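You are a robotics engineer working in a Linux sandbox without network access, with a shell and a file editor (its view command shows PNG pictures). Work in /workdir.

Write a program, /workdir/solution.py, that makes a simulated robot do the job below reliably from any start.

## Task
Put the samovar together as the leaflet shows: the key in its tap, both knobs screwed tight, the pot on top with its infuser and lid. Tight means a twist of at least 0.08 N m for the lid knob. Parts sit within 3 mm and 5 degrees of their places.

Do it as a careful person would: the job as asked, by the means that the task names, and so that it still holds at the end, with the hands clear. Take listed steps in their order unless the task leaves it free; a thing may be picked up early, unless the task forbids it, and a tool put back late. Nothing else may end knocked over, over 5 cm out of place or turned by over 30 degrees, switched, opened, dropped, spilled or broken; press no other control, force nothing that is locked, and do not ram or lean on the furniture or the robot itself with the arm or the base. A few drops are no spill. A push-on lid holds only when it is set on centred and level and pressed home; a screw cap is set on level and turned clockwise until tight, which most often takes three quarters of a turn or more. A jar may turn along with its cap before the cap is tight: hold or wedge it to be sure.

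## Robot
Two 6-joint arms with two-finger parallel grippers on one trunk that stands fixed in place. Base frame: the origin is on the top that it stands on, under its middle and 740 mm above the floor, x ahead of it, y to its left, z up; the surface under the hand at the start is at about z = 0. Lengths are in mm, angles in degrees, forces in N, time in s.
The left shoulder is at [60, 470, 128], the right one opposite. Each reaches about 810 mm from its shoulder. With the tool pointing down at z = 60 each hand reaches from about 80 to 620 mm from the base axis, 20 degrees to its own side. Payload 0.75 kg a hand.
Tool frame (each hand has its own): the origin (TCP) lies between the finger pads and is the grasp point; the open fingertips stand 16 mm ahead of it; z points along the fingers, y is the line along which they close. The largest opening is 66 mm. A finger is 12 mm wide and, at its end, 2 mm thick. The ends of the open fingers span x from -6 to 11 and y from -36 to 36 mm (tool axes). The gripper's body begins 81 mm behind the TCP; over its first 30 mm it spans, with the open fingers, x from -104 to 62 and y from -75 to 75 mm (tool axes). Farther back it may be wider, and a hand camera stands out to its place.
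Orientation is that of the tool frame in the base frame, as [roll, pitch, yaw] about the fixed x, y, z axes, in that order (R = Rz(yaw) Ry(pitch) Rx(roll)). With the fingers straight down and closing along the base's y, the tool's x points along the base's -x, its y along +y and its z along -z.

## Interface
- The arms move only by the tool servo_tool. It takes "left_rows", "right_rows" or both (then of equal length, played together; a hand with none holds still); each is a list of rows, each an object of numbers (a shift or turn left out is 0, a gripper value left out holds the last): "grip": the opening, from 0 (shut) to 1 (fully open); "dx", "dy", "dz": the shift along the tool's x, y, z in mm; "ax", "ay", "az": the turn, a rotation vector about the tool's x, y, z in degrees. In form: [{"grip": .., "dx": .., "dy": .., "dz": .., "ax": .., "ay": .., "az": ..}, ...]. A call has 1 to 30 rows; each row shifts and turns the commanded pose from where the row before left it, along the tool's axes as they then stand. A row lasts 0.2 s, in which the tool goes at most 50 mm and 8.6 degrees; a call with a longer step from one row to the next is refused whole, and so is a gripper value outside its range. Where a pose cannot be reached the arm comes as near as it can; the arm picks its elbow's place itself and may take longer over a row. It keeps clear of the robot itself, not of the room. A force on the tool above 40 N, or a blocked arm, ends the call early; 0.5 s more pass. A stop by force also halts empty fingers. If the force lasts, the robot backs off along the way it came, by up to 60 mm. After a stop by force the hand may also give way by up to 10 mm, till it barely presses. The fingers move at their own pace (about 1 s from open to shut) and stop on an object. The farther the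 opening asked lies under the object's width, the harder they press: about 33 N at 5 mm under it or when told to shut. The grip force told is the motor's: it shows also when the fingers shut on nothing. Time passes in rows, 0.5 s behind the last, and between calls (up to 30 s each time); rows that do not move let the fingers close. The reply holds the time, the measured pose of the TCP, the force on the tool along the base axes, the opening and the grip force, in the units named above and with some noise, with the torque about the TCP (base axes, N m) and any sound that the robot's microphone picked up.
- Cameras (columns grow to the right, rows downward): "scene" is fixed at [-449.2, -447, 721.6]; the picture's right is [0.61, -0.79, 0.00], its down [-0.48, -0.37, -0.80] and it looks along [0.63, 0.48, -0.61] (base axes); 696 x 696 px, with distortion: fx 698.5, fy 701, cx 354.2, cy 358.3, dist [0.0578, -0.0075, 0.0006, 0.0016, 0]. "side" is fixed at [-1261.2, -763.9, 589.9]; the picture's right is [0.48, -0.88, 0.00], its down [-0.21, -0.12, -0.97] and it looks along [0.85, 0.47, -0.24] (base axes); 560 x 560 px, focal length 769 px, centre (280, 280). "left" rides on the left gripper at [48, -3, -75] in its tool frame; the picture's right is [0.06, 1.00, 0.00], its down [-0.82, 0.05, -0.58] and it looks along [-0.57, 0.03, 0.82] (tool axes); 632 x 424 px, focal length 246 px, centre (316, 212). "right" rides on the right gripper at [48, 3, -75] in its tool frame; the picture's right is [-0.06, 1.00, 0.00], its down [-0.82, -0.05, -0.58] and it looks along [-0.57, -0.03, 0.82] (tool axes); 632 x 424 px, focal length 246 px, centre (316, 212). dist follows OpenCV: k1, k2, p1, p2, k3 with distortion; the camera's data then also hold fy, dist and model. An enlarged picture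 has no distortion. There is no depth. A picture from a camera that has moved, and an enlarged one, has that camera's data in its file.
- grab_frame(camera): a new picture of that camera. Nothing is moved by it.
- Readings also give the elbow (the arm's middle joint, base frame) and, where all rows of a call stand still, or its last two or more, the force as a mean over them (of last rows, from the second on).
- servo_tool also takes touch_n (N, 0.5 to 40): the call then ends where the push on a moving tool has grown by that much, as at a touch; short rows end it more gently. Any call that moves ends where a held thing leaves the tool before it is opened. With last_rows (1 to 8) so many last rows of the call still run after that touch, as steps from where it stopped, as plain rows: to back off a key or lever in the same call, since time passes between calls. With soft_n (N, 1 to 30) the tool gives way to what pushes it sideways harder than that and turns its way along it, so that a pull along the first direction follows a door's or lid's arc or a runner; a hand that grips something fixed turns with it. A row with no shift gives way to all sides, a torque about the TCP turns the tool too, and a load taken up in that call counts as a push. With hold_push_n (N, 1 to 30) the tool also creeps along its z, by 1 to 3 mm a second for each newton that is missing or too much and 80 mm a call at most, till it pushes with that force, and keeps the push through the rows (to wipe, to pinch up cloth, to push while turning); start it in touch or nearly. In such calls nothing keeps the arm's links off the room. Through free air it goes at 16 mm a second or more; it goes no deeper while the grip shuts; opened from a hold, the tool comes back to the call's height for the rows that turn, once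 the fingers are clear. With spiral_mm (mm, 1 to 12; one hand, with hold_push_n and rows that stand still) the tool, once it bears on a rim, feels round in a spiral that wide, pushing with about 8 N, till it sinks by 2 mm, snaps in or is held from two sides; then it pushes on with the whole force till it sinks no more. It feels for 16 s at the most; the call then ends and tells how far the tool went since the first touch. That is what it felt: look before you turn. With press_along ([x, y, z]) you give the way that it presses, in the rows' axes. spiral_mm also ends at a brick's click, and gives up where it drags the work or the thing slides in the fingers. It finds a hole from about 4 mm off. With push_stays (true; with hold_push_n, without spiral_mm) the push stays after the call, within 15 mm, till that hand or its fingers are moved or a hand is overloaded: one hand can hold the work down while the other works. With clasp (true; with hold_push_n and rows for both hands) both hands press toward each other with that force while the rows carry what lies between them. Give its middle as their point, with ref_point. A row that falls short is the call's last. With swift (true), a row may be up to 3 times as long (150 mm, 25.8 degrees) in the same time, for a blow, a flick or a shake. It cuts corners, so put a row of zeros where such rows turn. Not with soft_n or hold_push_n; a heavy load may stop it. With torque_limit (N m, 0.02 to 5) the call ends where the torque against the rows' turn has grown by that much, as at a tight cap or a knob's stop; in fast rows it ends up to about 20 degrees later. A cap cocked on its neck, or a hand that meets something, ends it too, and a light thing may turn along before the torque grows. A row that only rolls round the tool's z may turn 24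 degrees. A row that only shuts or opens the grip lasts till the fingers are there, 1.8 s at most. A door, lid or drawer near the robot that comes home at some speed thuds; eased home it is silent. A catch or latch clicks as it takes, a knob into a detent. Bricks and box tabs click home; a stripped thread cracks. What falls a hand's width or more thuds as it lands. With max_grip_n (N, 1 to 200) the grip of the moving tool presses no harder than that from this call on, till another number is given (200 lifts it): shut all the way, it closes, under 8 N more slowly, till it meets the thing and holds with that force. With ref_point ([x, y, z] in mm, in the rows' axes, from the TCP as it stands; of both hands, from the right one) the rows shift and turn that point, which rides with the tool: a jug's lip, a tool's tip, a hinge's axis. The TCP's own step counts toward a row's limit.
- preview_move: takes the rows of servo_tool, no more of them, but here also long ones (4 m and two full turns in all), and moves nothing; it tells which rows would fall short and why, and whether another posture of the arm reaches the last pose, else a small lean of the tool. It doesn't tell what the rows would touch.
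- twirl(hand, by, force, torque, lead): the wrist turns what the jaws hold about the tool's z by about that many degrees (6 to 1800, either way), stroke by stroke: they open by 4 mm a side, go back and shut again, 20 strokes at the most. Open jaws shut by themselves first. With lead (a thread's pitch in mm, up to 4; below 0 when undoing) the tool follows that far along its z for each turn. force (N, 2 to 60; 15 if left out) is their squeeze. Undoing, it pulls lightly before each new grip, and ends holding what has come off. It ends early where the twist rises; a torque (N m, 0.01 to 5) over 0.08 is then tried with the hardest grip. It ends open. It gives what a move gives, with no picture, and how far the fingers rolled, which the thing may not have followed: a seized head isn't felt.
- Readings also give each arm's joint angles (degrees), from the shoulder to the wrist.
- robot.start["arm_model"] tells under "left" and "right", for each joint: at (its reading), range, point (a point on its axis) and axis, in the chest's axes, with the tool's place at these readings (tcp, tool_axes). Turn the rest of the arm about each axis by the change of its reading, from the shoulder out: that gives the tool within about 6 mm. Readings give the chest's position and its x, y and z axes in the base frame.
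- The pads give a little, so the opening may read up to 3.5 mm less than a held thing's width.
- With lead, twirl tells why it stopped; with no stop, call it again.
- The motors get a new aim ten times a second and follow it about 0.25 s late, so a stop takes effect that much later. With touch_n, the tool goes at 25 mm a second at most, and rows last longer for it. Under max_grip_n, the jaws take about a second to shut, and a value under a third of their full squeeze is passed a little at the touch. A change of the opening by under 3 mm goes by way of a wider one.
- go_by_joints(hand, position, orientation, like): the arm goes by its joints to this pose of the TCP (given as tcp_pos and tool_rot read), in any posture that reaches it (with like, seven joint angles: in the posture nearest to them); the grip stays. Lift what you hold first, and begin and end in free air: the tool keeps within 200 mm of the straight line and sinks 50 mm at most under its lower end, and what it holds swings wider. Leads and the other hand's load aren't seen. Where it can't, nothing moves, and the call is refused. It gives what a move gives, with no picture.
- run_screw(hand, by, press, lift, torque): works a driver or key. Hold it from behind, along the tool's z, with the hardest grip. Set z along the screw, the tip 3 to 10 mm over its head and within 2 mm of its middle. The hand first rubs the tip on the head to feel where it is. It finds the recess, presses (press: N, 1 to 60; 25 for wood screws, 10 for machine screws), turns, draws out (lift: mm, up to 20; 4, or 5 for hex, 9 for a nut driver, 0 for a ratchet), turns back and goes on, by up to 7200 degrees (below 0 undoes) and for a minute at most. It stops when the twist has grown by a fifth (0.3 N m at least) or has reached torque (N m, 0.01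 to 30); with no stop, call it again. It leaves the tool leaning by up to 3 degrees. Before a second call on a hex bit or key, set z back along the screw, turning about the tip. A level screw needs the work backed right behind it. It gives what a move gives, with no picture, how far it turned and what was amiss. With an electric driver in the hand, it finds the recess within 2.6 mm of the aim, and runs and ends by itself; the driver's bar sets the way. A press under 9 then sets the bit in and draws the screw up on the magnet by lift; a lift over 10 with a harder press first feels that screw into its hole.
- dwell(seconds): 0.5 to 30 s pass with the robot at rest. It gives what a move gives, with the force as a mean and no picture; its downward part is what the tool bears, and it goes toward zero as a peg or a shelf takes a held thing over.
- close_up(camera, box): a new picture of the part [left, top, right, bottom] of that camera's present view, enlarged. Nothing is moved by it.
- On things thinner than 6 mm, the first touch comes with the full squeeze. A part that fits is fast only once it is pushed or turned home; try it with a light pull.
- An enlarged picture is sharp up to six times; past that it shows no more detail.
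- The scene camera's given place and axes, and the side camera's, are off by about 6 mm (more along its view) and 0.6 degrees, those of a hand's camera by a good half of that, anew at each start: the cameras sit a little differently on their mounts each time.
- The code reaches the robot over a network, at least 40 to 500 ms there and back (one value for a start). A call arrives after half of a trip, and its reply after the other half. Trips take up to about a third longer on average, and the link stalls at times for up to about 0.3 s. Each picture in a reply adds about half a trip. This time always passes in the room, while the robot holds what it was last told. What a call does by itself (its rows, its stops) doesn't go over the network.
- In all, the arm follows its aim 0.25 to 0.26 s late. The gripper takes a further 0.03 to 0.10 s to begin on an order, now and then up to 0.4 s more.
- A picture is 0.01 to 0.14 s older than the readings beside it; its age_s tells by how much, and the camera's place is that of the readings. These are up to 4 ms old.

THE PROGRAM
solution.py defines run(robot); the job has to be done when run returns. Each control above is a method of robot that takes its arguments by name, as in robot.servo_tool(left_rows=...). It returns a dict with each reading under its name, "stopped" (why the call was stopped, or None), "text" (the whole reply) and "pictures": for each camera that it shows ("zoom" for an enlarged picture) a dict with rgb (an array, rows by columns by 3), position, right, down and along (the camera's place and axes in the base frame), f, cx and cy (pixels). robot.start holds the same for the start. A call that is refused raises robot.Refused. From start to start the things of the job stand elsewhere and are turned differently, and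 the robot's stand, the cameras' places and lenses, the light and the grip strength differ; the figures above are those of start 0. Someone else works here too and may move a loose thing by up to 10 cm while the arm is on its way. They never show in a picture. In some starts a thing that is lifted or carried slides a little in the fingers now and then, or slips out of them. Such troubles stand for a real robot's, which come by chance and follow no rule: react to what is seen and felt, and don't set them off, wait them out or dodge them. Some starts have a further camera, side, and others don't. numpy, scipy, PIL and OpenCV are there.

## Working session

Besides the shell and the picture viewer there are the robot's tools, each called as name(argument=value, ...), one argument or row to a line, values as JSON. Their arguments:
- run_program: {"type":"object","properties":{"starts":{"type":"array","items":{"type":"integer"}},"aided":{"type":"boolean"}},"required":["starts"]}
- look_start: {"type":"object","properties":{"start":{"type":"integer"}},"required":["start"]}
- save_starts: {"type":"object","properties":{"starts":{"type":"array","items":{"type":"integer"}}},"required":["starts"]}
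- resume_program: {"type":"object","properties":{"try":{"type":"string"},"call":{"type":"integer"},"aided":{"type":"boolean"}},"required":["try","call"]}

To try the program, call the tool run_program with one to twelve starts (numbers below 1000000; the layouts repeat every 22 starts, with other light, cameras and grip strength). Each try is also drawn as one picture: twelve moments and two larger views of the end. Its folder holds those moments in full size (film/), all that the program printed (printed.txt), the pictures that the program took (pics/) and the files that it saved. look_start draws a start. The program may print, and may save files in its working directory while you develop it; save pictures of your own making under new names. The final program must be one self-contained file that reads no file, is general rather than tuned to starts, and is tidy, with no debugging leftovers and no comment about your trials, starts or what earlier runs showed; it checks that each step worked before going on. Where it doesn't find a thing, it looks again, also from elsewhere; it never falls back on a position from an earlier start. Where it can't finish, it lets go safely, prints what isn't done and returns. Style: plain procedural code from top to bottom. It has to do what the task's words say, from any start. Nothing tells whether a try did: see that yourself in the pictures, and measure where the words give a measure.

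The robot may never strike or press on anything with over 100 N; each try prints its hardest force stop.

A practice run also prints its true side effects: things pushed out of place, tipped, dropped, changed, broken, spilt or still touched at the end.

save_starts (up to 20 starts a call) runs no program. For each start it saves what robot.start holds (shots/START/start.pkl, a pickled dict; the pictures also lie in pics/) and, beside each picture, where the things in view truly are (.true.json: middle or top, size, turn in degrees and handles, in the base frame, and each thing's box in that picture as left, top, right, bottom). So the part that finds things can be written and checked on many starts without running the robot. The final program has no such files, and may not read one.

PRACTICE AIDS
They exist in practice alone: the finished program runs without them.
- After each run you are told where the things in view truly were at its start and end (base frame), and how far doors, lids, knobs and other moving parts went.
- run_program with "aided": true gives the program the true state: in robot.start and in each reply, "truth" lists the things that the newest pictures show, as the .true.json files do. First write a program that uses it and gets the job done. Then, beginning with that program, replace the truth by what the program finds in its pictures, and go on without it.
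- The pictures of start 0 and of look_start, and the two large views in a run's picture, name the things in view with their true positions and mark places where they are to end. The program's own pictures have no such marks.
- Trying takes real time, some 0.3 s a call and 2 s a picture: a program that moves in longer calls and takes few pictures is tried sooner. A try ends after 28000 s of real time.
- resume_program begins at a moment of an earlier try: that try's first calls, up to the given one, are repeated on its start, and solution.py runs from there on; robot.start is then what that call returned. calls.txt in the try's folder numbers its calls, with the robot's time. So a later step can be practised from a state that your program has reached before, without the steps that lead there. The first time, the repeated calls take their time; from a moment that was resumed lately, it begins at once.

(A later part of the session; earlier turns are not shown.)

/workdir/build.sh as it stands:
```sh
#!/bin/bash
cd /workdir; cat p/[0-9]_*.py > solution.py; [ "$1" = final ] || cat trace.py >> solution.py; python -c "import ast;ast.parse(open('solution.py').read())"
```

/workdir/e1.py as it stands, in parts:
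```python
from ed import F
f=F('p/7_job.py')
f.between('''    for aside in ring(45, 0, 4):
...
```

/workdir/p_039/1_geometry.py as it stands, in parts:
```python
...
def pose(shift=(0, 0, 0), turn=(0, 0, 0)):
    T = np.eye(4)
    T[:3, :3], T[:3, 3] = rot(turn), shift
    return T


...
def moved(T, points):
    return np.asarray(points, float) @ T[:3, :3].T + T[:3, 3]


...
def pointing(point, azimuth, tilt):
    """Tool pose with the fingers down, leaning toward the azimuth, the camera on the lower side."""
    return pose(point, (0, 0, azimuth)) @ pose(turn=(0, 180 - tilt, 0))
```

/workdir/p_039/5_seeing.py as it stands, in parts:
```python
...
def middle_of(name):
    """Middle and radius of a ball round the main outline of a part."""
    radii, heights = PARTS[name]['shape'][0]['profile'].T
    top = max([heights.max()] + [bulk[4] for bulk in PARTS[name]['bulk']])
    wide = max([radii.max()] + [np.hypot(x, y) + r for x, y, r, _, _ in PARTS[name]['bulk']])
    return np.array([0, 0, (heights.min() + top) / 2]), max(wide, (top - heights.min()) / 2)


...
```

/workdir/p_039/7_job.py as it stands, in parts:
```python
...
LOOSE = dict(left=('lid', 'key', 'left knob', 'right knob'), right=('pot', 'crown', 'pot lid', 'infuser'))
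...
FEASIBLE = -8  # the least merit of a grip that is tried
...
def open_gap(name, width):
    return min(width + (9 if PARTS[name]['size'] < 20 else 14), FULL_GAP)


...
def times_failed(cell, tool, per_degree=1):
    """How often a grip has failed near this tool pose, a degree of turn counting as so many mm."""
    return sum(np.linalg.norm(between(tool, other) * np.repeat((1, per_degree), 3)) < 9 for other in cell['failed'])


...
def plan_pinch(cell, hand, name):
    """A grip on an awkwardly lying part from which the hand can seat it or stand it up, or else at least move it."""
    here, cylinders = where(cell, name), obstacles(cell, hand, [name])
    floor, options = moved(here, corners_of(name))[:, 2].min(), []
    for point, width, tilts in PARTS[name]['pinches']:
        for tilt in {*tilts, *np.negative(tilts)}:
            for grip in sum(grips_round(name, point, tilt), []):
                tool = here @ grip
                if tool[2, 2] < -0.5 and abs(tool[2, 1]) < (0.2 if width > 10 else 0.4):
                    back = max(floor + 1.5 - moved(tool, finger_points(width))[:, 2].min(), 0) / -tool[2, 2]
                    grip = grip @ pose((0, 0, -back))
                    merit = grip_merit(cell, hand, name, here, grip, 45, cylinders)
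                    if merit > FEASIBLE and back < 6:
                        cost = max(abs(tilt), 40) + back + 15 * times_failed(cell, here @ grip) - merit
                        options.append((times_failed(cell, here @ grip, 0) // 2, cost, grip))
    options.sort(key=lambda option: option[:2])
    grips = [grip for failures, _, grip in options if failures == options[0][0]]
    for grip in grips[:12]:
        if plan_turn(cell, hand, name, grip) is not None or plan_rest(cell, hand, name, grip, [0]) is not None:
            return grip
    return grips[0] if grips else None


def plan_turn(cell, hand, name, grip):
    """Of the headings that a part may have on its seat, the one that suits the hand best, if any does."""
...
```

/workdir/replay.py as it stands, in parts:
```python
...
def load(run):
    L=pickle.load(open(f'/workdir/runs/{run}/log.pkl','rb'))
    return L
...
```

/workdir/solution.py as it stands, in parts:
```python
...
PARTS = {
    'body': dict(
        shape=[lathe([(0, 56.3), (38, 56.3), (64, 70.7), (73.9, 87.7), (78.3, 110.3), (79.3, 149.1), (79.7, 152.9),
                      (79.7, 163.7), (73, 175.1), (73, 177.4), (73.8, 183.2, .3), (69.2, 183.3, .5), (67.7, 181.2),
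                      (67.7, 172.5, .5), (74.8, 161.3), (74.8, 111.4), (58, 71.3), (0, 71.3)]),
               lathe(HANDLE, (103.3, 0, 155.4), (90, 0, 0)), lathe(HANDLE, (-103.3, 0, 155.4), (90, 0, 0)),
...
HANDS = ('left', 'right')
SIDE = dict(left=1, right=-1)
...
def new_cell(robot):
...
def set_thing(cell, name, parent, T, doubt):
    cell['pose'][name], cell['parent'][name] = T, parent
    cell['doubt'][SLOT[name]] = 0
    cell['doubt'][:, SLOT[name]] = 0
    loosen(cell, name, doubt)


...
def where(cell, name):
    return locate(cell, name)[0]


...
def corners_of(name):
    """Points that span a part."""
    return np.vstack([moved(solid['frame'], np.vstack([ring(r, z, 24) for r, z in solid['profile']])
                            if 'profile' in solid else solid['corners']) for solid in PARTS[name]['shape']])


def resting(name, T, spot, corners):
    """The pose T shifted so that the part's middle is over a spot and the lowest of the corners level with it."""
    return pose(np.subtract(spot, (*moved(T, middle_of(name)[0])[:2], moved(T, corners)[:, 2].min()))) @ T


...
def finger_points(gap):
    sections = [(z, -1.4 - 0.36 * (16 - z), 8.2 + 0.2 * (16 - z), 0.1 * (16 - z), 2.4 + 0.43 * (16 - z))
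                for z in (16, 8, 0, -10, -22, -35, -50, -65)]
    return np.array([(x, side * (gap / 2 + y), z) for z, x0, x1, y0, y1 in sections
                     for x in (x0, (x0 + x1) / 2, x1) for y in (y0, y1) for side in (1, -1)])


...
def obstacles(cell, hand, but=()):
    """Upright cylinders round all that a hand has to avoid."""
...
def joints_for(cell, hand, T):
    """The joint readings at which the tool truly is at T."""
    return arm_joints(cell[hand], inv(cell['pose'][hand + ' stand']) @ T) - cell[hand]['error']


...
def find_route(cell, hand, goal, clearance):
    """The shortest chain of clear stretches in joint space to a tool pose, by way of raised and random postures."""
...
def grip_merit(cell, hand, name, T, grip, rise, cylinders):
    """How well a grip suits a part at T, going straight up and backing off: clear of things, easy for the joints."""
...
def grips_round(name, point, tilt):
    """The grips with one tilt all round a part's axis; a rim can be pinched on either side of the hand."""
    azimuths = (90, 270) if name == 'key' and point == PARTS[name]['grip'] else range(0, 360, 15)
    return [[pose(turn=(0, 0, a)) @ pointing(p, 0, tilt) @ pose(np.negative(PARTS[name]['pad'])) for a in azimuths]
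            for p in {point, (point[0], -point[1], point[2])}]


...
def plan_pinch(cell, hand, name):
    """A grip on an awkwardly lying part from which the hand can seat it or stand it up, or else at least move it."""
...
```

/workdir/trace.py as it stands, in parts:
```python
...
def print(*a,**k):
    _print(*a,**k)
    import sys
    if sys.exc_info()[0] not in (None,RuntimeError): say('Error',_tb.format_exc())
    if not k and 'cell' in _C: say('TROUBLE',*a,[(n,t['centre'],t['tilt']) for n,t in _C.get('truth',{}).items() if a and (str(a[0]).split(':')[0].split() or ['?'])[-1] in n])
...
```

View /workdir/v/a.png

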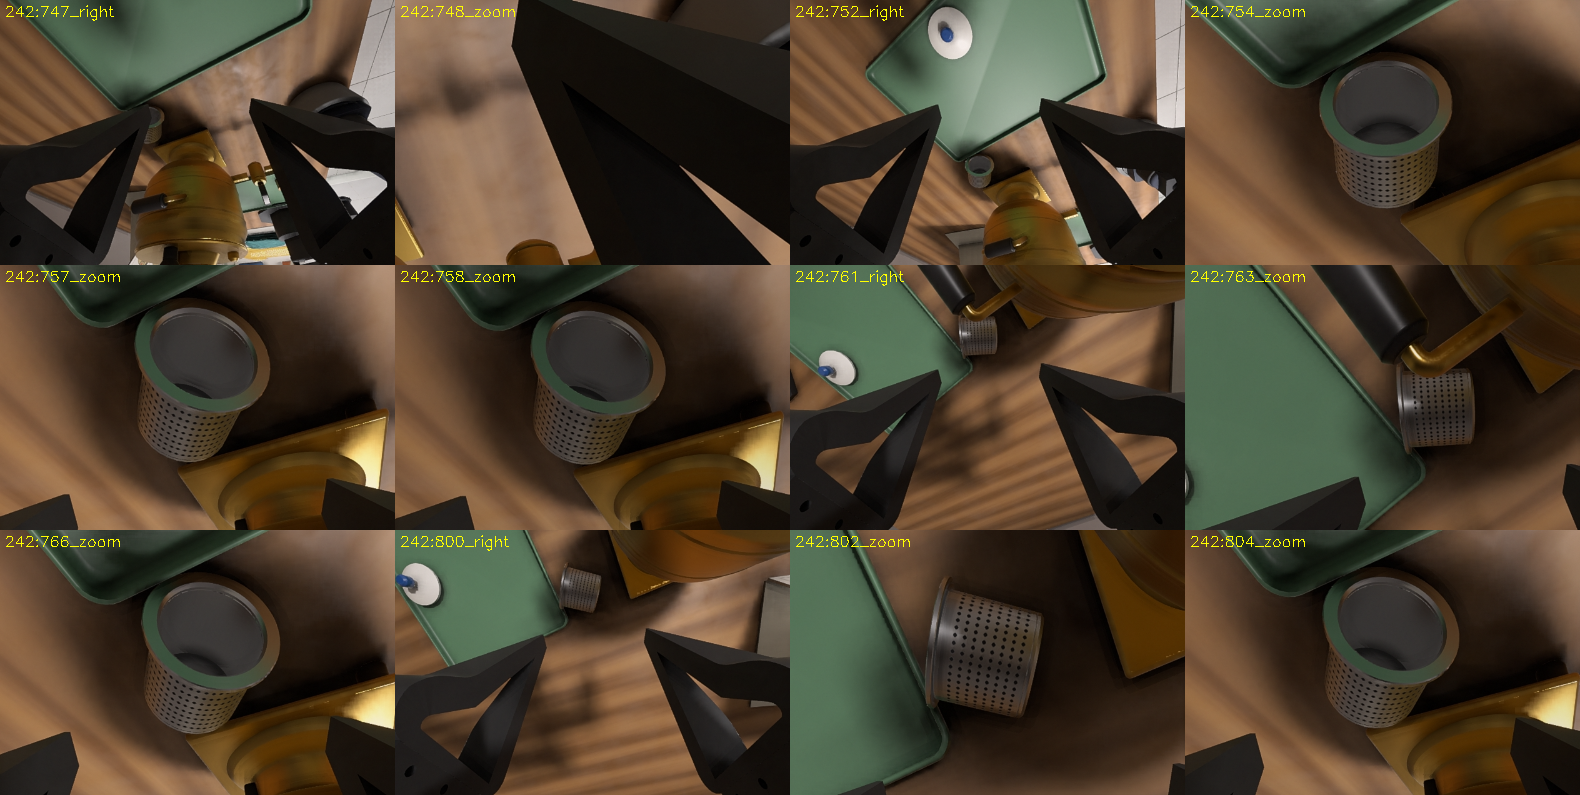

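```bash
cd /workdir; cat p/1_geometry.py | sed -n 20,80p; cat > t45.py <<'E'
import os,sys,pickle,time
os.environ['OPENBLAS_NUM_THREADS']='1'
exec(compile(open(os.environ.get('SRC','/workdir/solution.py')).read(),'solution.py','exec'))
np.set_printoptions(precision=1,suppress=True,linewidth=200)
class R: start=pickle.load(open('/workdir/shots/0/start.pkl','rb'))
def scene(name,xy,az,tilt,body=(245,16,-89),roll=0):
    c=new_cell(R); c['bare'][:]=True
    for h in HANDS:
        c[h]['joints']=joints_for(c,h,pointing((210, 300 * SIDE[h], 260), -48 * SIDE[h], 0))
    set_thing(c,'body',None,pose((*body[:2],0),(0,0,body[2])),np.eye(6)*.1)
    for n in ['tap','key','lid','left knob','right knob','crown','pot','infuser']:
        if n==name: break
        set_thing(c,n,PARTS[n]['support'],pose(PARTS[n]['seat']),np.eye(6)*.1)
    T=resting(name,pose(turn=(0,0,az))@pose(turn=(tilt,0,0))@pose(turn=(0,0,roll)),(*xy,0),corners_of(name))
    set_thing(c,name,None,T,np.eye(6)*.1)
    c['emptied']=[(45,np.array((253,-244,4.2))),(41,np.array((93,-288,4.2))),(27,np.array((142,-191,4.2)))]
    return c
if __name__=='__main__':
  for az in (-45,-30,-15,0,15,30,45):
    c=scene('infuser',(276,-102),az,83); here=where(c,'infuser'); name='infuser'; hand='right'
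    print(az,here[:3,2],here[:3,3],[plan_pinch(c,h,name) is not None for h in HANDS])
    cyl=obstacles(c,hand,[name]); floor=moved(here,corners_of(name))[:,2].min(); out=[]
    for point,width,tilts in PARTS[name]['pinches']:
        for tilt in {*tilts,*np.negative(tilts)}:
            for grip in sum(grips_round(name,point,tilt),[]):
                tool=here@grip
                if tool[2,2]<-0.3 and abs(tool[2,1])<0.7:
                    back=max(floor+1.5-moved(tool,finger_points(width))[:,2].min(),0)/-tool[2,2]
                    m=[grip_merit(c,hand,name,here,grip@pose((0,0,-back)),r,cyl) for r in (45,10)]
                    out.append((round(m[0],1),round(m[1],1),point[2],int(tilt),round(back,1),tool[2,1:3].round(2).tolist()))
    print(sorted(out,reverse=True)[:4])
E
python t45.py
```

```text
def rot(turn):
    """Rotation matrix of a rotation vector."""
    return cv2.Rodrigues(np.radians(np.asarray(turn, float)))[0]


def pose(shift=(0, 0, 0), turn=(0, 0, 0)):
    T = np.eye(4)
    T[:3, :3], T[:3, 3] = rot(turn), shift
    return T


def inv(T):
    back = np.eye(4)
    back[:3, :3], back[:3, 3] = T[:3, :3].T, -T[:3, :3].T @ T[:3, 3]
    return back


def twisted(T, twist):
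    return T @ pose(twist[:3], twist[3:])


def between(A, B):
    """The twist, in A's axes, that takes A to B."""
    D = inv(A) @ B
    return np.r_[D[:3, 3], Rotation.from_matrix(D[:3, :3]).as_rotvec(degrees=True)]


def adjoint(T):
    """Turns a small twist of the frame T into the same motion told in T's parent frame."""
    A = np.zeros((6, 6))
    A[:3, :3] = A[3:, 3:] = T[:3, :3]
    A[:3, 3:] = np.radians(np.cross(T[:3, 3], T[:3, :3].T).T)
    return A


def moved(T, points):
    return np.asarray(points, float) @ T[:3, :3].T + T[:3, 3]


def unit(v):
    return v / np.maximum(np.linalg.norm(v, axis=-1, keepdims=True), 1e-9)


def heading(T):
    return np.degrees(np.arctan2(T[1, 0] - T[0, 1], T[0, 0] + T[1, 1]))


def lean(T):
    return round(float(np.degrees(np.arccos(np.clip(T[2, 2], -1, 1)))), 3)


def spread(*sigmas):
    return np.diag(np.square(np.array(sigmas, float)))


def pointing(point, azimuth, tilt):
    """Tool pose with the fingers down, leaning toward the azimuth, the camera on the lower side."""
    return pose(point, (0, 0, azimuth)) @ pose(turn=(0, 180 - tilt, 0))


-45 [-0.7 -0.7  0.1] [291.6 -86.4  22.5] [False, True]
[(np.float64(4.6), np.float64(-1.3), 44, 40, np.float64(0.0), [-0.0, -0.73]), (np.float64(1.4), np.float64(1.8), 44, 50, np.float64(0.0), [-0.5, -0.74]), (np.float64(1.1), np.float64(-2.5), 44, 50, np.float64(0.0), [-0.0, -0.84]), (np.float64(-1.0), np.float64(-0.2), 44, 45, np.float64(0.0), [-0.5, -0.69])]
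-30 [-0.5 -0.9  0.1] [287.  -82.9  22.5] [False, False]
[(np.float64(13.9), np.float64(13.9), 44, 50, np.float64(0.0), [-0.5, -0.74]), (np.float64(13.1), np.float64(13.1), 44, -45, np.float64(0.0), [0.5, -0.69]), (np.float64(12.4), np.float64(15.8), 44, -50, np.float64(0.0), [0.5, -0.74]), (np.float64(11.7), np.float64(15.9), 44, -55, np.float64(0.0), [0.5, -0.77])]
-15 [-0.3 -1.   0.1] [281.7 -80.7  22.5] [False, True]
[(np.float64(20.2), np.float64(20.2), 44, -55, np.float64(0.0), [0.5, -0.77]), (np.float64(19.4), np.float64(19.4), 44, -50, np.float64(0.0), [0.5, -0.74]), (np.float64(18.7), np.float64(18.7), 44, 50, np.float64(0.0), [-0.5, -0.74]), (np.float64(18.0), np.float64(18.0), 44, -45, np.float64(0.0), [0.5, -0.69])]
0 [ 0.  -1.   0.1] [276.  -79.9  22.5] [False, True]
[(np.float64(20.7), np.float64(20.7), 44, -55, np.float64(0.0), [0.5, -0.77]), (np.float64(20.2), np.float64(20.2), 44, -60, np.float64(0.0), [0.5, -0.81]), (np.float64(20.1), np.float64(20.1), 44, -50, np.float64(0.0), [0.5, -0.74]), (np.float64(19.8), np.float64(19.8), 44, 50, np.float64(0.0), [-0.26, -0.81])]
15 [ 0.3 -1.   0.1] [270.3 -80.7  22.5] [False, True]
[(np.float64(21.2), np.float64(21.2), 44, -55, np.float64(0.0), [0.5, -0.77]), (np.float64(20.9), np.float64(20.9), 44, 55, np.float64(0.0), [-0.26, -0.86]), (np.float64(20.7), np.float64(20.7), 44, 55, np.float64(0.0), [-0.5, -0.77]), (np.float64(20.7), np.float64(20.7), 44, -50, np.float64(0.0), [0.5, -0.74])]
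30 [ 0.5 -0.9  0.1] [265.  -82.9  22.5] [False, True]
[(np.float64(21.5), np.float64(21.5), 44, 55, np.float64(0.0), [-0.26, -0.86]), (np.float64(21.4), np.float64(21.4), 44, 55, np.float64(0.0), [-0.0, -0.88]), (np.float64(21.3), np.float64(21.3), 44, 55, np.float64(0.0), [-0.5, -0.77]), (np.float64(21.2), np.float64(21.2), 44, -50, np.float64(0.0), [0.5, -0.74])]
45 [ 0.7 -0.7  0.1] [260.4 -86.4  22.5] [False, True]
[(np.float64(21.7), np.float64(21.7), 44, 50, np.float64(0.0), [-0.26, -0.81]), (np.float64(21.5), np.float64(21.5), 44, 50, np.float64(0.0), [-0.0, -0.84]), (np.float64(21.4), np.float64(21.4), 44, 55, np.float64(0.0), [0.26, -0.86]), (np.float64(21.4), np.float64(21.4), 44, 45, np.float64(0.0), [-0.26, -0.76])]
```

```bash
cd /workdir; nproc; cat > t46.py <<'E'
from t45 import *
from multiprocessing import Pool
def one(a):
    name,k=a; rng=np.random.default_rng(k); part=PARTS[name]; side=1 if name in LOOSE['left'] else -1
    tilt=rng.choice([t for t in part['lies'] if t>25]); roll=rng.choice(part.get('rolls',[0]))
    while True:
        xy=rng.uniform((50,-20),(330,330))*(1,side); r=middle_of(name)[1]*.8
        if np.hypot(*(xy-(245,16)))>60+r and np.hypot(*xy)>55+r and np.hypot(*(xy-(60,470*side)))>100+r: break
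    c=scene(name,xy,rng.uniform(0,360),tilt,roll=roll); here=where(c,name); floor=moved(here,corners_of(name))[:,2].min(); out=[]
    for hand in HANDS:
        cyl=obstacles(c,hand,[name])
        for point,width,tilts in part['pinches']:
            for t in {*tilts,*np.negative(tilts)}:
                for grip in sum(grips_round(name,point,t),[]):
                    tool=here@grip
                    if tool[2,2]<-0.3 and abs(tool[2,1])<0.55:
                        back=max(floor+1.5-moved(tool,finger_points(open_gap(name,width)))[:,2].min(),0)/-tool[2,2]
                        if back<6 and grip_merit(c,hand,name,here,grip@pose((0,0,-back)),45,cyl)>FEASIBLE: out.append((abs(tool[2,1])<(0.2 if width>10 else .4),abs(tool[2,1])<.3,tool[2,2]<-.5))
    out=np.array(out,bool).reshape(-1,3)
    return name,tilt,xy,[(out[:,0]&out[:,2]).any(),((out[:,1]|out[:,0])&out[:,2]).any(),out[:,2].any(),len(out)>0]
if __name__=='__main__':
    names=['key','left knob','crown','pot','infuser','pot lid']
    res=Pool(4).map(one,[(n,k) for n in names for k in range(60)],4)
    for n in names:
        for t in sorted({r[1] for r in res if r[0]==n}):
            x=[r for r in res if r[0]==n and r[1]==t]
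            print(n,t,len(x),np.sum([r[3] for r in x],0),[r[2].round().tolist() for r in x if not r[3][2]][:6])
E
time python t46.py
```

```text
2
key 99 60 [50 55 56 56] [[201.0, 100.0], [283.0, 106.0], [95.0, -20.0], [314.0, 87.0]]
left knob 84 16 [11 13 13 13] [[138.0, 22.0], [170.0, 12.0], [247.0, 92.0]]
left knob 141 18 [11 11 13 13] [[316.0, 30.0], [315.0, 46.0], [171.0, 13.0], [309.0, 76.0], [136.0, 69.0]]
left knob 180 26 [20 20 20 20] [[126.0, -6.0], [326.0, 92.0], [278.0, 101.0], [106.0, 11.0], [116.0, 4.0], [251.0, 96.0]]
crown 61 16 [14 15 15 15] [[138.0, -22.0]]
crown 90 18 [16 18 18 18] []
crown 180 26 [23 23 23 23] [[126.0, 6.0], [106.0, -11.0], [116.0, -4.0]]
pot 66 23 [19 19 19 19] [[316.0, -89.0], [146.0, -109.0], [216.0, -117.0], [136.0, -69.0]]
pot 95 37 [28 28 31 31] [[55.0, -265.0], [326.0, -92.0], [95.0, -175.0], [113.0, -248.0], [210.0, -112.0], [312.0, -129.0]]
infuser 83 23 [18 20 21 21] [[316.0, -30.0], [138.0, -22.0]]
infuser 180 37 [32 32 32 32] [[126.0, 6.0], [106.0, -11.0], [153.0, 19.0], [116.0, -4.0], [294.0, -56.0]]
pot lid 134 60 [47 47 49 49] [[228.0, -74.0], [201.0, -100.0], [294.0, -80.0], [318.0, -53.0], [283.0, -106.0], [206.0, -109.0]]
real	3m1.091s
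user	5m57.187s
sys	0m0.170s
```

```bash
cd /workdir; python - <<'E'
f='p/7_job.py'; s=open(f).read()
old=s[s.index("                if tool[2, 2] < -0.5 and abs(tool[2, 1]) < (0.2 if width > 10 else 0.4):"):s.index("    for grip in grips[:12]:")]
new='''                if tool[2, 2] < -0.5 and abs(tool[2, 1]) < 0.55:
                    fingers = moved(tool, finger_points(open_gap(name, width)))
                    back = max(floor + 1.5 - fingers[:, 2].min(), 0) / -tool[2, 2]
                    grip = grip @ pose((0, 0, -back))
                    merit = grip_merit(cell, hand, name, here, grip, 45, cylinders) if back < 6 else -np.inf
                    if merit > FEASIBLE:
                        askew = int(abs(tool[2, 1]) > (0.2 if width > 10 else 0.4))
                        cost = max(abs(tilt), 40) + back + 15 * times_failed(cell, here @ grip) - merit
                        rank = times_failed(cell, here @ grip, 0) // 2 + askew
                        options.append((rank, cost + 20 * askew * abs(tool[2, 1]), grip))
    options.sort(key=lambda option: option[:2])
    grips = [grip for rank, _, grip in options if rank == options[0][0]]
'''
s=s.replace(old,new)
s=s.replace('''    """A grip on an awkwardly lying part from which the hand can seat it or stand it up, or else at least move it."""
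''','''    """A grip on an awkwardly lying part from which the hand can seat it or stand it up, or else at least move it.

    Grips whose fingers close askew to the table, and those that have failed twice, are a last resort.
    """
''')
open(f,'w').write(s)
E
./build.sh final; awk 'length>120' solution.py | wc -l; cat > t47.py <<'E'
from t45 import *
for az in (-45,-40,-34,-28,-22,0):
    c=scene('infuser',(276,-102),az,83); t=time.time(); g=plan_pinch(c,'right','infuser')
    if g is None: print(az,None); continue
    T=where(c,'infuser')@g
    print(az,'y',T[:3,1].round(2).tolist(),'z',T[:3,2].round(2).tolist(),T[:3,3],'seatable',plan_turn(c,'right','infuser',g) is not None,'route',len(find_route(c,'right',T@pose((0,0,-55)),22) or find_route(c,'right',T@pose((0,0,-55)),12)),f'{time.time()-t:.1f}s')
E
python t47.py
```

```text
0
-45 y [0.71, -0.71, -0.0] z [0.48, 0.48, -0.73] [ 256.8 -121.2   29.5] seatable True route 3 0.7s
-40 y [0.76, -0.6, 0.26] z [0.57, 0.42, -0.71] [ 258.3 -122.7   29.5] seatable True route 3 0.7s
-34 y [-0.68, 0.53, 0.5] z [0.06, 0.72, -0.69] [ 265.7 -123.8   34.5] seatable True route 2 0.7s
-28 y [-0.84, 0.48, 0.26] z [0.22, 0.73, -0.65] [ 266.3 -123.2   33.3] seatable True route 3 0.6s
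-22 y [0.93, -0.37, -0.0] z [0.18, 0.44, -0.88] [ 266.  -126.6   30.9] seatable True route 2 0.6s
0 y [-1.0, 0.0, 0.0] z [-0.0, 0.74, -0.67] [ 276.  -125.3   33.5] seatable True route 2 0.6s
```

```bash
cd /workdir; ./build.sh final; awk 'length>120' solution.py | wc -l; python -c "import solution; print('ok')"; diff solution_039.py solution.py; ls runs | tail -3
```

```text
0
ok
1377c1377,1380
<     """A grip on an awkwardly lying part from which the hand can seat it or stand it up, or else at least move it."""
---
>     """A grip on an awkwardly lying part from which the hand can seat it or stand it up, or else at least move it.
> 
>     Grips whose fingers close askew to the table, and those that have failed twice, are a last resort.
>     """
1384,1385c1387,1389
<                 if tool[2, 2] < -0.5 and abs(tool[2, 1]) < (0.2 if width > 10 else 0.4):
<                     back = max(floor + 1.5 - moved(tool, finger_points(width))[:, 2].min(), 0) / -tool[2, 2]
---
>                 if tool[2, 2] < -0.5 and abs(tool[2, 1]) < 0.55:
>                     fingers = moved(tool, finger_points(open_gap(name, width)))
>                     back = max(floor + 1.5 - fingers[:, 2].min(), 0) / -tool[2, 2]
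1387,1388c1391,1393
<                     merit = grip_merit(cell, hand, name, here, grip, 45, cylinders)
<                     if merit > FEASIBLE and back < 6:
---
>                     merit = grip_merit(cell, hand, name, here, grip, 45, cylinders) if back < 6 else -np.inf
>                     if merit > FEASIBLE:
>                         askew = int(abs(tool[2, 1]) > (0.2 if width > 10 else 0.4))
1390c1395,1396
<                         options.append((times_failed(cell, here @ grip, 0) // 2, cost, grip))
---
>                         rank = times_failed(cell, here @ grip, 0) // 2 + askew
>                         options.append((rank, cost + 20 * askew * abs(tool[2, 1]), grip))
1392c1398
<     grips = [grip for failures, _, grip in options if failures == options[0][0]]
---
>     grips = [grip for rank, _, grip in options if rank == options[0][0]]
039_start245
039_start246
039_start247
```

```bash
cd /workdir; rm -rf p_040; cp -r p p_040; cp solution.py solution_040.py; grep -c "truth\|pickle\|imwrite" solution.py
```

```text
0
```

run_program(
  starts=[242,248,249,250,251,252,253,254,255,256,257,258],
  aided=false,
)

```text
start 242: the program ran to its end; ended at 1191 s after 750 calls; force stops 0; side effects: none; picture: runs/040_start242/film.png
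truly, at the start (base frame, mm): brass samovar middle [208.0, 15.0, 92.0], turned -90.0 degrees; tap key middle [74.0, 215.0, 38.0], turned -86.0 degrees; samovar lid middle [220.0, 279.0, 26.0], turned -86.0 degrees; samovar crown middle [93.0, -288.0, 24.0], turned -86.0 degrees; flowered samovar pot middle [253.0, -244.0, 44.0], turned -86.0 degrees; tea infuser middle [142.0, -191.0, 26.0], turned -86.0 degrees; china pot lid middle [183.0, -315.0, 21.0], turned -86.0 degrees; lid knob middle [82.0, 330.0, 18.0], turned -86.0 degrees; lid knob middle [85.0, 275.0, 18.0], turned -86.0 degrees; samovar leaflet middle [488.0, 320.0, 133.0], turned -104.0 degrees; green tray middle [171.0, -248.0, 7.0], turned -86.0 degrees; green tray middle [170.0, 276.0, 15.0], turned -86.0 degrees
truly, at the end (base frame, mm): brass samovar middle [208.0, 15.0, 92.0], turned -90.0 degrees; tap key middle [129.0, 15.0, 110.0], turned -90.0 degrees; samovar lid middle [244.0, 16.0, 198.0], turned -91.0 degrees; samovar crown middle [244.0, 16.0, 217.0], turned 26.0 degrees; flowered samovar pot middle [246.0, 15.0, 260.0], turned -91.0 degrees; tea infuser middle [245.0, 17.0, 280.0], turned 173.0 degrees; china pot lid middle [246.0, 17.0, 312.0], turned -157.0 degrees; lid knob middle [243.0, -40.0, 200.0], turned 86.0 degrees; lid knob middle [246.0, 72.0, 200.0], turned -82.0 degrees; green tray middle [170.0, 277.0, 15.0], turned -87.0 degrees; green tray middle [171.0, -247.0, 7.0], turned -86.0 degrees; samovar leaflet middle [488.0, 320.0, 133.0], turned -104.0 degrees
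pot lid: it is no longer where it was
The samovar is put together.

start 248: the program ran to its end; ended at 1258 s after 888 calls; force stops 0; side effects: none; picture: runs/040_start248/film.png
truly, at the start (base frame, mm): brass samovar middle [228.0, -4.0, 92.0], turned -86.0 degrees; tap key middle [58.0, 245.0, 38.0], turned -93.0 degrees; samovar lid middle [210.0, 293.0, 26.0], turned -93.0 degrees; samovar crown middle [84.0, -299.0, 24.0], turned -89.0 degrees; flowered samovar pot middle [245.0, -262.0, 44.0], turned -89.0 degrees; tea infuser middle [137.0, -205.0, 26.0], turned -89.0 degrees; china pot lid middle [172.0, -330.0, 21.0], turned -89.0 degrees; lid knob middle [78.0, 359.0, 18.0], turned -93.0 degrees; lid knob middle [76.0, 304.0, 18.0], turned -93.0 degrees; samovar leaflet middle [504.0, 339.0, 133.0], turned -89.0 degrees; green tray middle [160.0, 295.0, 15.0], turned -93.0 degrees; green tray middle [163.0, -262.0, 7.0], turned -89.0 degrees
truly, at the end (base frame, mm): brass samovar middle [229.0, -3.0, 92.0], turned -85.0 degrees; tap key middle [150.0, -11.0, 110.0], turned -85.0 degrees; samovar lid middle [265.0, 0.0, 198.0], turned -84.0 degrees; samovar crown middle [265.0, 0.0, 217.0], turned 156.0 degrees; flowered samovar pot middle [265.0, 0.0, 260.0], turned -85.0 degrees; tea infuser middle [264.0, 1.0, 280.0], turned 8.0 degrees; china pot lid middle [264.0, 0.0, 312.0], turned 166.0 degrees; lid knob middle [271.0, -56.0, 200.0], turned 70.0 degrees; lid knob middle [260.0, 56.0, 200.0], turned -67.0 degrees; green tray middle [160.0, 295.0, 15.0], turned -93.0 degrees; green tray middle [163.0, -262.0, 7.0], turned -89.0 degrees; samovar leaflet middle [504.0, 339.0, 133.0], turned -89.0 degrees
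The samovar is put together.

start 249: the program ran to its end; ended at 1742 s after 967 calls; force stops 0; side effects: none; picture: runs/040_start249/film.png
truly, at the start (base frame, mm): brass samovar middle [210.0, 9.0, 92.0], turned -90.0 degrees; tap key middle [34.0, 204.0, 38.0], turned -81.0 degrees; samovar lid middle [174.0, 281.0, 26.0], turned -81.0 degrees; samovar crown middle [78.0, -270.0, 24.0], turned -94.0 degrees; flowered samovar pot middle [242.0, -248.0, 44.0], turned -94.0 degrees; tea infuser middle [139.0, -181.0, 26.0], turned -94.0 degrees; china pot lid middle [164.0, -309.0, 21.0], turned -94.0 degrees; lid knob middle [32.0, 320.0, 18.0], turned -81.0 degrees; lid knob middle [40.0, 266.0, 18.0], turned -81.0 degrees; samovar leaflet middle [504.0, 319.0, 133.0], turned -78.0 degrees; green tray middle [160.0, -241.0, 7.0], turned -94.0 degrees; green tray middle [125.0, 274.0, 15.0], turned -81.0 degrees
truly, at the end (base frame, mm): brass samovar middle [212.0, 10.0, 92.0], turned -88.0 degrees; tap key middle [132.0, 6.0, 110.0], turned -88.0 degrees; samovar lid middle [247.0, 10.0, 198.0], turned -89.0 degrees; samovar crown middle [247.0, 10.0, 217.0], turned 10.0 degrees; flowered samovar pot middle [248.0, 9.0, 260.0], turned -89.0 degrees; tea infuser middle [248.0, 11.0, 280.0], turned 165.0 degrees; china pot lid middle [248.0, 11.0, 312.0], turned 5.0 degrees; lid knob middle [246.0, 66.0, 200.0], turned 92.0 degrees; lid knob middle [248.0, -46.0, 200.0], turned 38.0 degrees; green tray middle [125.0, 274.0, 15.0], turned -82.0 degrees; green tray middle [160.0, -241.0, 7.0], turned -94.0 degrees; samovar leaflet middle [504.0, 319.0, 133.0], turned -78.0 degrees
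The samovar is put together.

start 250: the program ran to its end; ended at 1151 s after 722 calls; force stops 0; side effects: none; picture: runs/040_start250/film.png
truly, at the start (base frame, mm): brass samovar middle [201.0, 11.0, 92.0], turned -93.0 degrees; tap key middle [53.0, 208.0, 38.0], turned -93.0 degrees; samovar lid middle [206.0, 255.0, 26.0], turned -93.0 degrees; samovar crown middle [70.0, -274.0, 24.0], turned -96.0 degrees; flowered samovar pot middle [235.0, -258.0, 44.0], turned -96.0 degrees; tea infuser middle [134.0, -188.0, 26.0], turned -96.0 degrees; china pot lid middle [154.0, -316.0, 21.0], turned -96.0 degrees; lid knob middle [74.0, 322.0, 18.0], turned -93.0 degrees; lid knob middle [72.0, 267.0, 18.0], turned -93.0 degrees; samovar leaflet middle [520.0, 302.0, 133.0], turned -72.0 degrees; green tray middle [153.0, -248.0, 7.0], turned -96.0 degrees; green tray middle [156.0, 257.0, 15.0], turned -93.0 degrees
truly, at the end (base frame, mm): brass samovar middle [201.0, 11.0, 92.0], turned -92.0 degrees; tap key middle [122.0, 14.0, 110.0], turned -92.0 degrees; samovar lid middle [238.0, 9.0, 198.0], turned -92.0 degrees; samovar crown middle [238.0, 9.0, 217.0], turned 23.0 degrees; flowered samovar pot middle [238.0, 8.0, 260.0], turned -93.0 degrees; tea infuser middle [237.0, 10.0, 280.0], turned -3.0 degrees; china pot lid middle [238.0, 9.0, 312.0], turned 172.0 degrees; lid knob middle [235.0, -47.0, 200.0], turned 84.0 degrees; lid knob middle [240.0, 65.0, 200.0], turned -96.0 degrees; green tray middle [157.0, 259.0, 15.0], turned -93.0 degrees; green tray middle [153.0, -248.0, 7.0], turned -96.0 degrees; samovar leaflet middle [520.0, 302.0, 133.0], turned -72.0 degrees
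The samovar is put together.

start 251: the program ran to its end; ended at 1263 s after 795 calls; force stops 0; side effects: none; picture: runs/040_start251/film.png
truly, at the start (base frame, mm): brass samovar middle [216.0, -11.0, 92.0], turned -91.0 degrees; tap key middle [53.0, 210.0, 38.0], turned -81.0 degrees; samovar lid middle [192.0, 287.0, 26.0], turned -81.0 degrees; samovar crown middle [78.0, -308.0, 24.0], turned -83.0 degrees; flowered samovar pot middle [235.0, -255.0, 44.0], turned -83.0 degrees; tea infuser middle [122.0, -209.0, 26.0], turned -83.0 degrees; china pot lid middle [169.0, -330.0, 21.0], turned -83.0 degrees; lid knob middle [50.0, 326.0, 18.0], turned -81.0 degrees; lid knob middle [58.0, 272.0, 18.0], turned -81.0 degrees; samovar leaflet middle [480.0, 324.0, 133.0], turned -95.0 degrees; green tray middle [153.0, -263.0, 7.0], turned -83.0 degrees; green tray middle [143.0, 280.0, 15.0], turned -81.0 degrees
truly, at the end (base frame, mm): brass samovar middle [217.0, -11.0, 92.0], turned -90.0 degrees; tap key middle [137.0, -11.0, 110.0], turned -91.0 degrees; samovar lid middle [254.0, -12.0, 198.0], turned -90.0 degrees; samovar crown middle [254.0, -12.0, 217.0], turned 118.0 degrees; flowered samovar pot middle [254.0, -13.0, 260.0], turned -90.0 degrees; tea infuser middle [254.0, -12.0, 280.0], turned 6.0 degrees; china pot lid middle [254.0, -13.0, 312.0], turned 38.0 degrees; lid knob middle [254.0, -68.0, 200.0], turned 115.0 degrees; lid knob middle [254.0, 44.0, 200.0], turned -59.0 degrees; green tray middle [153.0, -263.0, 7.0], turned -83.0 degrees; green tray middle [143.0, 280.0, 15.0], turned -81.0 degrees; samovar leaflet middle [480.0, 324.0, 133.0], turned -95.0 degrees
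The samovar is put together.

start 252: the program ran to its end; ended at 1331 s after 780 calls; force stops 0; side effects: none; picture: runs/040_start252/film.png
truly, at the start (base frame, mm): brass samovar middle [217.0, -11.0, 92.0], turned -91.0 degrees; tap key middle [72.0, 210.0, 38.0], turned -85.0 degrees; samovar lid middle [217.0, 277.0, 26.0], turned -85.0 degrees; samovar crown middle [78.0, -280.0, 24.0], turned -90.0 degrees; flowered samovar pot middle [240.0, -246.0, 44.0], turned -90.0 degrees; tea infuser middle [133.0, -187.0, 26.0], turned -90.0 degrees; china pot lid middle [166.0, -313.0, 21.0], turned -90.0 degrees; lid knob middle [77.0, 325.0, 18.0], turned -85.0 degrees; lid knob middle [82.0, 271.0, 18.0], turned -85.0 degrees; green tray middle [158.0, -245.0, 7.0], turned -90.0 degrees; samovar leaflet middle [520.0, 252.0, 133.0], turned -85.0 degrees; green tray middle [167.0, 272.0, 15.0], turned -85.0 degrees
truly, at the end (base frame, mm): brass samovar middle [221.0, -10.0, 92.0], turned -89.0 degrees; tap key middle [142.0, -12.0, 110.0], turned -89.0 degrees; samovar lid middle [257.0, -10.0, 198.0], turned -89.0 degrees; samovar crown middle [257.0, -9.0, 217.0], turned -176.0 degrees; flowered samovar pot middle [256.0, -10.0, 260.0], turned -89.0 degrees; tea infuser middle [256.0, -9.0, 280.0], turned 25.0 degrees; china pot lid middle [257.0, -9.0, 312.0], turned 21.0 degrees; lid knob middle [258.0, -66.0, 200.0], turned -79.0 degrees; lid knob middle [256.0, 46.0, 200.0], turned -79.0 degrees; green tray middle [167.0, 274.0, 15.0], turned -86.0 degrees; green tray middle [158.0, -245.0, 7.0], turned -90.0 degrees; samovar leaflet middle [520.0, 252.0, 133.0], turned -85.0 degrees
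right knob: it is no longer where it was
The samovar is put together.

start 253: the program ran to its end; ended at 1345 s after 903 calls; force stops 0; side effects: none; picture: runs/040_start253/film.png
truly, at the start (base frame, mm): brass samovar middle [198.0, 29.0, 92.0], turned -92.0 degrees; tap key middle [73.0, 219.0, 38.0], turned -83.0 degrees; samovar lid middle [216.0, 291.0, 26.0], turned -83.0 degrees; samovar crown middle [76.0, -289.0, 24.0], turned -91.0 degrees; flowered samovar pot middle [239.0, -259.0, 44.0], turned -91.0 degrees; tea infuser middle [133.0, -197.0, 26.0], turned -91.0 degrees; china pot lid middle [164.0, -324.0, 21.0], turned -91.0 degrees; lid knob middle [75.0, 335.0, 18.0], turned -83.0 degrees; lid knob middle [81.0, 280.0, 18.0], turned -83.0 degrees; samovar leaflet middle [495.0, 242.0, 133.0], turned -99.0 degrees; green tray middle [157.0, -256.0, 7.0], turned -91.0 degrees; green tray middle [166.0, 285.0, 15.0], turned -83.0 degrees
truly, at the end (base frame, mm): brass samovar middle [198.0, 29.0, 92.0], turned -92.0 degrees; tap key middle [118.0, 31.0, 110.0], turned -92.0 degrees; samovar lid middle [233.0, 26.0, 198.0], turned -94.0 degrees; samovar crown middle [233.0, 27.0, 217.0], turned 31.0 degrees; flowered samovar pot middle [234.0, 25.0, 260.0], turned -94.0 degrees; tea infuser middle [234.0, 27.0, 280.0], turned 156.0 degrees; china pot lid middle [233.0, 26.0, 312.0], turned -172.0 degrees; lid knob middle [230.0, -30.0, 200.0], turned 72.0 degrees; lid knob middle [237.0, 82.0, 200.0], turned -93.0 degrees; green tray middle [166.0, 285.0, 15.0], turned -83.0 degrees; green tray middle [157.0, -256.0, 7.0], turned -91.0 degrees; samovar leaflet middle [495.0, 242.0, 133.0], turned -99.0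 degrees
left knob: it is no longer where it was
The samovar is put together.

start 254: the program ran to its end; ended at 1611 s after 1006 calls; force stops 0; side effects: none; picture: runs/040_start254/film.png
truly, at the start (base frame, mm): brass samovar middle [203.0, 32.0, 92.0], turned -87.0 degrees; tap key middle [41.0, 237.0, 38.0], turned -91.0 degrees; samovar lid middle [192.0, 290.0, 26.0], turned -91.0 degrees; samovar crown middle [83.0, -281.0, 24.0], turned -85.0 degrees; flowered samovar pot middle [241.0, -233.0, 44.0], turned -85.0 degrees; tea infuser middle [129.0, -183.0, 26.0], turned -85.0 degrees; china pot lid middle [173.0, -306.0, 21.0], turned -85.0 degrees; lid knob middle [58.0, 352.0, 18.0], turned -91.0 degrees; lid knob middle [57.0, 297.0, 18.0], turned -91.0 degrees; green tray middle [142.0, 291.0, 15.0], turned -91.0 degrees; samovar leaflet middle [488.0, 336.0, 133.0], turned -87.0 degrees; green tray middle [159.0, -239.0, 7.0], turned -85.0 degrees
truly, at the end (base frame, mm): brass samovar middle [203.0, 31.0, 92.0], turned -88.0 degrees; tap key middle [125.0, 29.0, 110.0], turned -88.0 degrees; samovar lid middle [240.0, 33.0, 198.0], turned -89.0 degrees; samovar crown middle [240.0, 33.0, 217.0], turned 31.0 degrees; flowered samovar pot middle [241.0, 32.0, 260.0], turned -89.0 degrees; tea infuser middle [240.0, 32.0, 280.0], turned 165.0 degrees; china pot lid middle [239.0, 32.0, 312.0], turned -144.0 degrees; lid knob middle [241.0, -23.0, 200.0], turned 83.0 degrees; lid knob middle [238.0, 89.0, 200.0], turned -69.0 degrees; green tray middle [142.0, 292.0, 15.0], turned -91.0 degrees; green tray middle [159.0, -239.0, 7.0], turned -85.0 degrees; samovar leaflet middle [488.0, 336.0, 133.0], turned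 -87.0 degrees
The samovar is put together.

start 255: the program ran to its end; ended at 1444 s after 867 calls; force stops 0; side effects: urn infuser on the floor; picture: runs/040_start255/film.png
truly, at the start (base frame, mm): brass samovar middle [201.0, 33.0, 92.0], turned -87.0 degrees; tap key middle [25.0, 234.0, 38.0], turned -87.0 degrees; samovar lid middle [172.0, 296.0, 26.0], turned -87.0 degrees; samovar crown middle [109.0, -324.0, 24.0], turned -73.0 degrees; flowered samovar pot middle [255.0, -245.0, 44.0], turned -73.0 degrees; tea infuser middle [135.0, -219.0, 26.0], turned -73.0 degrees; china pot lid middle [203.0, -330.0, 21.0], turned -73.0 degrees; lid knob middle [34.0, 350.0, 18.0], turned -87.0 degrees; lid knob middle [37.0, 295.0, 18.0], turned -87.0 degrees; samovar leaflet middle [474.0, 308.0, 133.0], turned -90.0 degrees; green tray middle [122.0, 294.0, 15.0], turned -87.0 degrees; green tray middle [176.0, -267.0, 7.0], turned -73.0 degrees
truly, at the end (base frame, mm): brass samovar middle [203.0, 34.0, 92.0], turned -84.0 degrees; tap key middle [125.0, 25.0, 110.0], turned -84.0 degrees; samovar lid middle [239.0, 38.0, 198.0], turned -86.0 degrees; samovar crown middle [239.0, 38.0, 217.0], turned 54.0 degrees; flowered samovar pot middle [240.0, 36.0, 260.0], turned -83.0 degrees; tea infuser middle [-1545.0, 302.0, -718.0], turned 109.0 degrees; china pot lid middle [239.0, 37.0, 310.0], turned -134.0 degrees; lid knob middle [244.0, -18.0, 200.0], turned -178.0 degrees; lid knob middle [235.0, 94.0, 200.0], turned -67.0 degrees; green tray middle [176.0, -267.0, 7.0], turned -73.0 degrees; green tray middle [123.0, 295.0, 15.0], turned -88.0 degrees; samovar leaflet middle [474.0, 308.0, 133.0], turned -90.0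 degrees
pot: things beside it have been moved
infuser: stopped in row 25 (right hand): the held thing left the tool; the commanded pose is now the measured one
infuser: it is no longer where it was
The samovar is put together.

start 256: the program ran to its end; ended at 1614 s after 849 calls; force stops 0; side effects: none; picture: runs/040_start256/film.png
truly, at the start (base frame, mm): brass samovar middle [197.0, -5.0, 92.0], turned -88.0 degrees; tap key middle [60.0, 212.0, 38.0], turned -93.0 degrees; samovar lid middle [213.0, 259.0, 26.0], turned -93.0 degrees; samovar crown middle [105.0, -303.0, 24.0], turned -86.0 degrees; flowered samovar pot middle [264.0, -258.0, 44.0], turned -86.0 degrees; tea infuser middle [153.0, -206.0, 26.0], turned -86.0 degrees; china pot lid middle [195.0, -330.0, 21.0], turned -86.0 degrees; lid knob middle [81.0, 326.0, 18.0], turned -93.0 degrees; lid knob middle [78.0, 271.0, 18.0], turned -93.0 degrees; green tray middle [182.0, -262.0, 7.0], turned -86.0 degrees; green tray middle [163.0, 262.0, 15.0], turned -93.0 degrees; samovar leaflet middle [513.0, 306.0, 133.0], turned -81.0 degrees
truly, at the end (base frame, mm): brass samovar middle [198.0, -4.0, 92.0], turned -87.0 degrees; tap key middle [119.0, -9.0, 110.0], turned -86.0 degrees; samovar lid middle [235.0, -2.0, 198.0], turned -86.0 degrees; samovar crown middle [235.0, -2.0, 217.0], turned -164.0 degrees; flowered samovar pot middle [234.0, -3.0, 260.0], turned -88.0 degrees; tea infuser middle [234.0, -1.0, 280.0], turned 164.0 degrees; china pot lid middle [235.0, -1.0, 312.0], turned -163.0 degrees; lid knob middle [232.0, 54.0, 200.0], turned 79.0 degrees; lid knob middle [239.0, -58.0, 200.0], turned 21.0 degrees; green tray middle [182.0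, -262.0, 7.0], turned -86.0 degrees; green tray middle [163.0, 264.0, 15.0], turned -94.0 degrees; samovar leaflet middle [513.0, 306.0, 133.0], turned -81.0 degrees
crown: things beside it have been moved
The samovar is put together.

start 257: the program ran to its end; ended at 1968 s after 910 calls; force stops 0; side effects: none; picture: runs/040_start257/film.png
truly, at the start (base frame, mm): brass samovar middle [197.0, -2.0, 92.0], turned -94.0 degrees; tap key middle [36.0, 228.0, 38.0], turned -93.0 degrees; samovar lid middle [188.0, 276.0, 26.0], turned -93.0 degrees; samovar crown middle [90.0, -305.0, 24.0], turned -85.0 degrees; flowered samovar pot middle [249.0, -258.0, 44.0], turned -85.0 degrees; tea infuser middle [137.0, -208.0, 26.0], turned -85.0 degrees; china pot lid middle [180.0, -331.0, 21.0], turned -85.0 degrees; lid knob middle [56.0, 342.0, 18.0], turned -93.0 degrees; lid knob middle [53.0, 287.0, 18.0], turned -93.0 degrees; green tray middle [167.0, -264.0, 7.0], turned -85.0 degrees; samovar leaflet middle [505.0, 268.0, 133.0], turned -101.0 degrees; green tray middle [138.0, 279.0, 15.0], turned -93.0 degrees
truly, at the end (base frame, mm): brass samovar middle [198.0, -2.0, 92.0], turned -93.0 degrees; tap key middle [119.0, 2.0, 110.0], turned -92.0 degrees; samovar lid middle [235.0, -3.0, 198.0], turned -91.0 degrees; samovar crown middle [235.0, -4.0, 217.0], turned 36.0 degrees; flowered samovar pot middle [235.0, -5.0, 260.0], turned -92.0 degrees; tea infuser middle [236.0, -4.0, 280.0], turned 13.0 degrees; china pot lid middle [236.0, -5.0, 312.0], turned -167.0 degrees; lid knob middle [234.0, -59.0, 200.0], turned 81.0 degrees; lid knob middle [235.0, 53.0, 200.0], turned -71.0 degrees; green tray middle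 [139.0, 281.0, 15.0], turned -93.0 degrees; green tray middle [167.0, -264.0, 7.0], turned -85.0 degrees; samovar leaflet middle [505.0, 268.0, 133.0], turned -101.0 degrees
pot: stopped in row 23 (right hand): the held thing left the tool; the commanded pose is now the measured one
pot: stopped in row 10 (right hand): the held thing left the tool; the commanded pose is now the measured one
The samovar is put together.

start 258: the program ran to its end; ended at 1283 s after 824 calls; force stops 0; side effects: none; picture: runs/040_start258/film.png
truly, at the start (base frame, mm): brass samovar middle [202.0, 37.0, 92.0], turned -91.0 degrees; tap key middle [59.0, 234.0, 38.0], turned -89.0 degrees; samovar lid middle [208.0, 293.0, 26.0], turned -89.0 degrees; samovar crown middle [93.0, -321.0, 24.0], turned -76.0 degrees; flowered samovar pot middle [242.0, -248.0, 44.0], turned -76.0 degrees; tea infuser middle [124.0, -217.0, 26.0], turned -76.0 degrees; china pot lid middle [187.0, -331.0, 21.0], turned -76.0 degrees; lid knob middle [71.0, 350.0, 18.0], turned -89.0 degrees; lid knob middle [73.0, 295.0, 18.0], turned -89.0 degrees; samovar leaflet middle [505.0, 251.0, 133.0], turned -82.0 degrees; green tray middle [162.0, -267.0, 7.0], turned -76.0 degrees; green tray middle [158.0, 292.0, 15.0], turned -89.0 degrees
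truly, at the end (base frame, mm): brass samovar middle [202.0, 37.0, 92.0], turned -91.0 degrees; tap key middle [122.0, 38.0, 110.0], turned -91.0 degrees; samovar lid middle [238.0, 36.0, 198.0], turned -92.0 degrees; samovar crown middle [238.0, 36.0, 217.0], turned 15.0 degrees; flowered samovar pot middle [238.0, 34.0, 260.0], turned -91.0 degrees; tea infuser middle [238.0, 34.0, 280.0], turned 174.0 degrees; china pot lid middle [237.0, 34.0, 312.0], turned -137.0 degrees; lid knob middle [236.0, -20.0, 200.0], turned 124.0 degrees; lid knob middle [240.0, 92.0, 200.0], turned -66.0 degrees; green tray middle [158.0, 292.0, 15.0], turned -89.0 degrees; green tray middle [162.0, -267.0, 7.0], turned -76.0 degrees; samovar leaflet middle [505.0, 251.0, 133.0], turned -82.0 degrees
right knob: it is no longer where it was
The samovar is put together.
```

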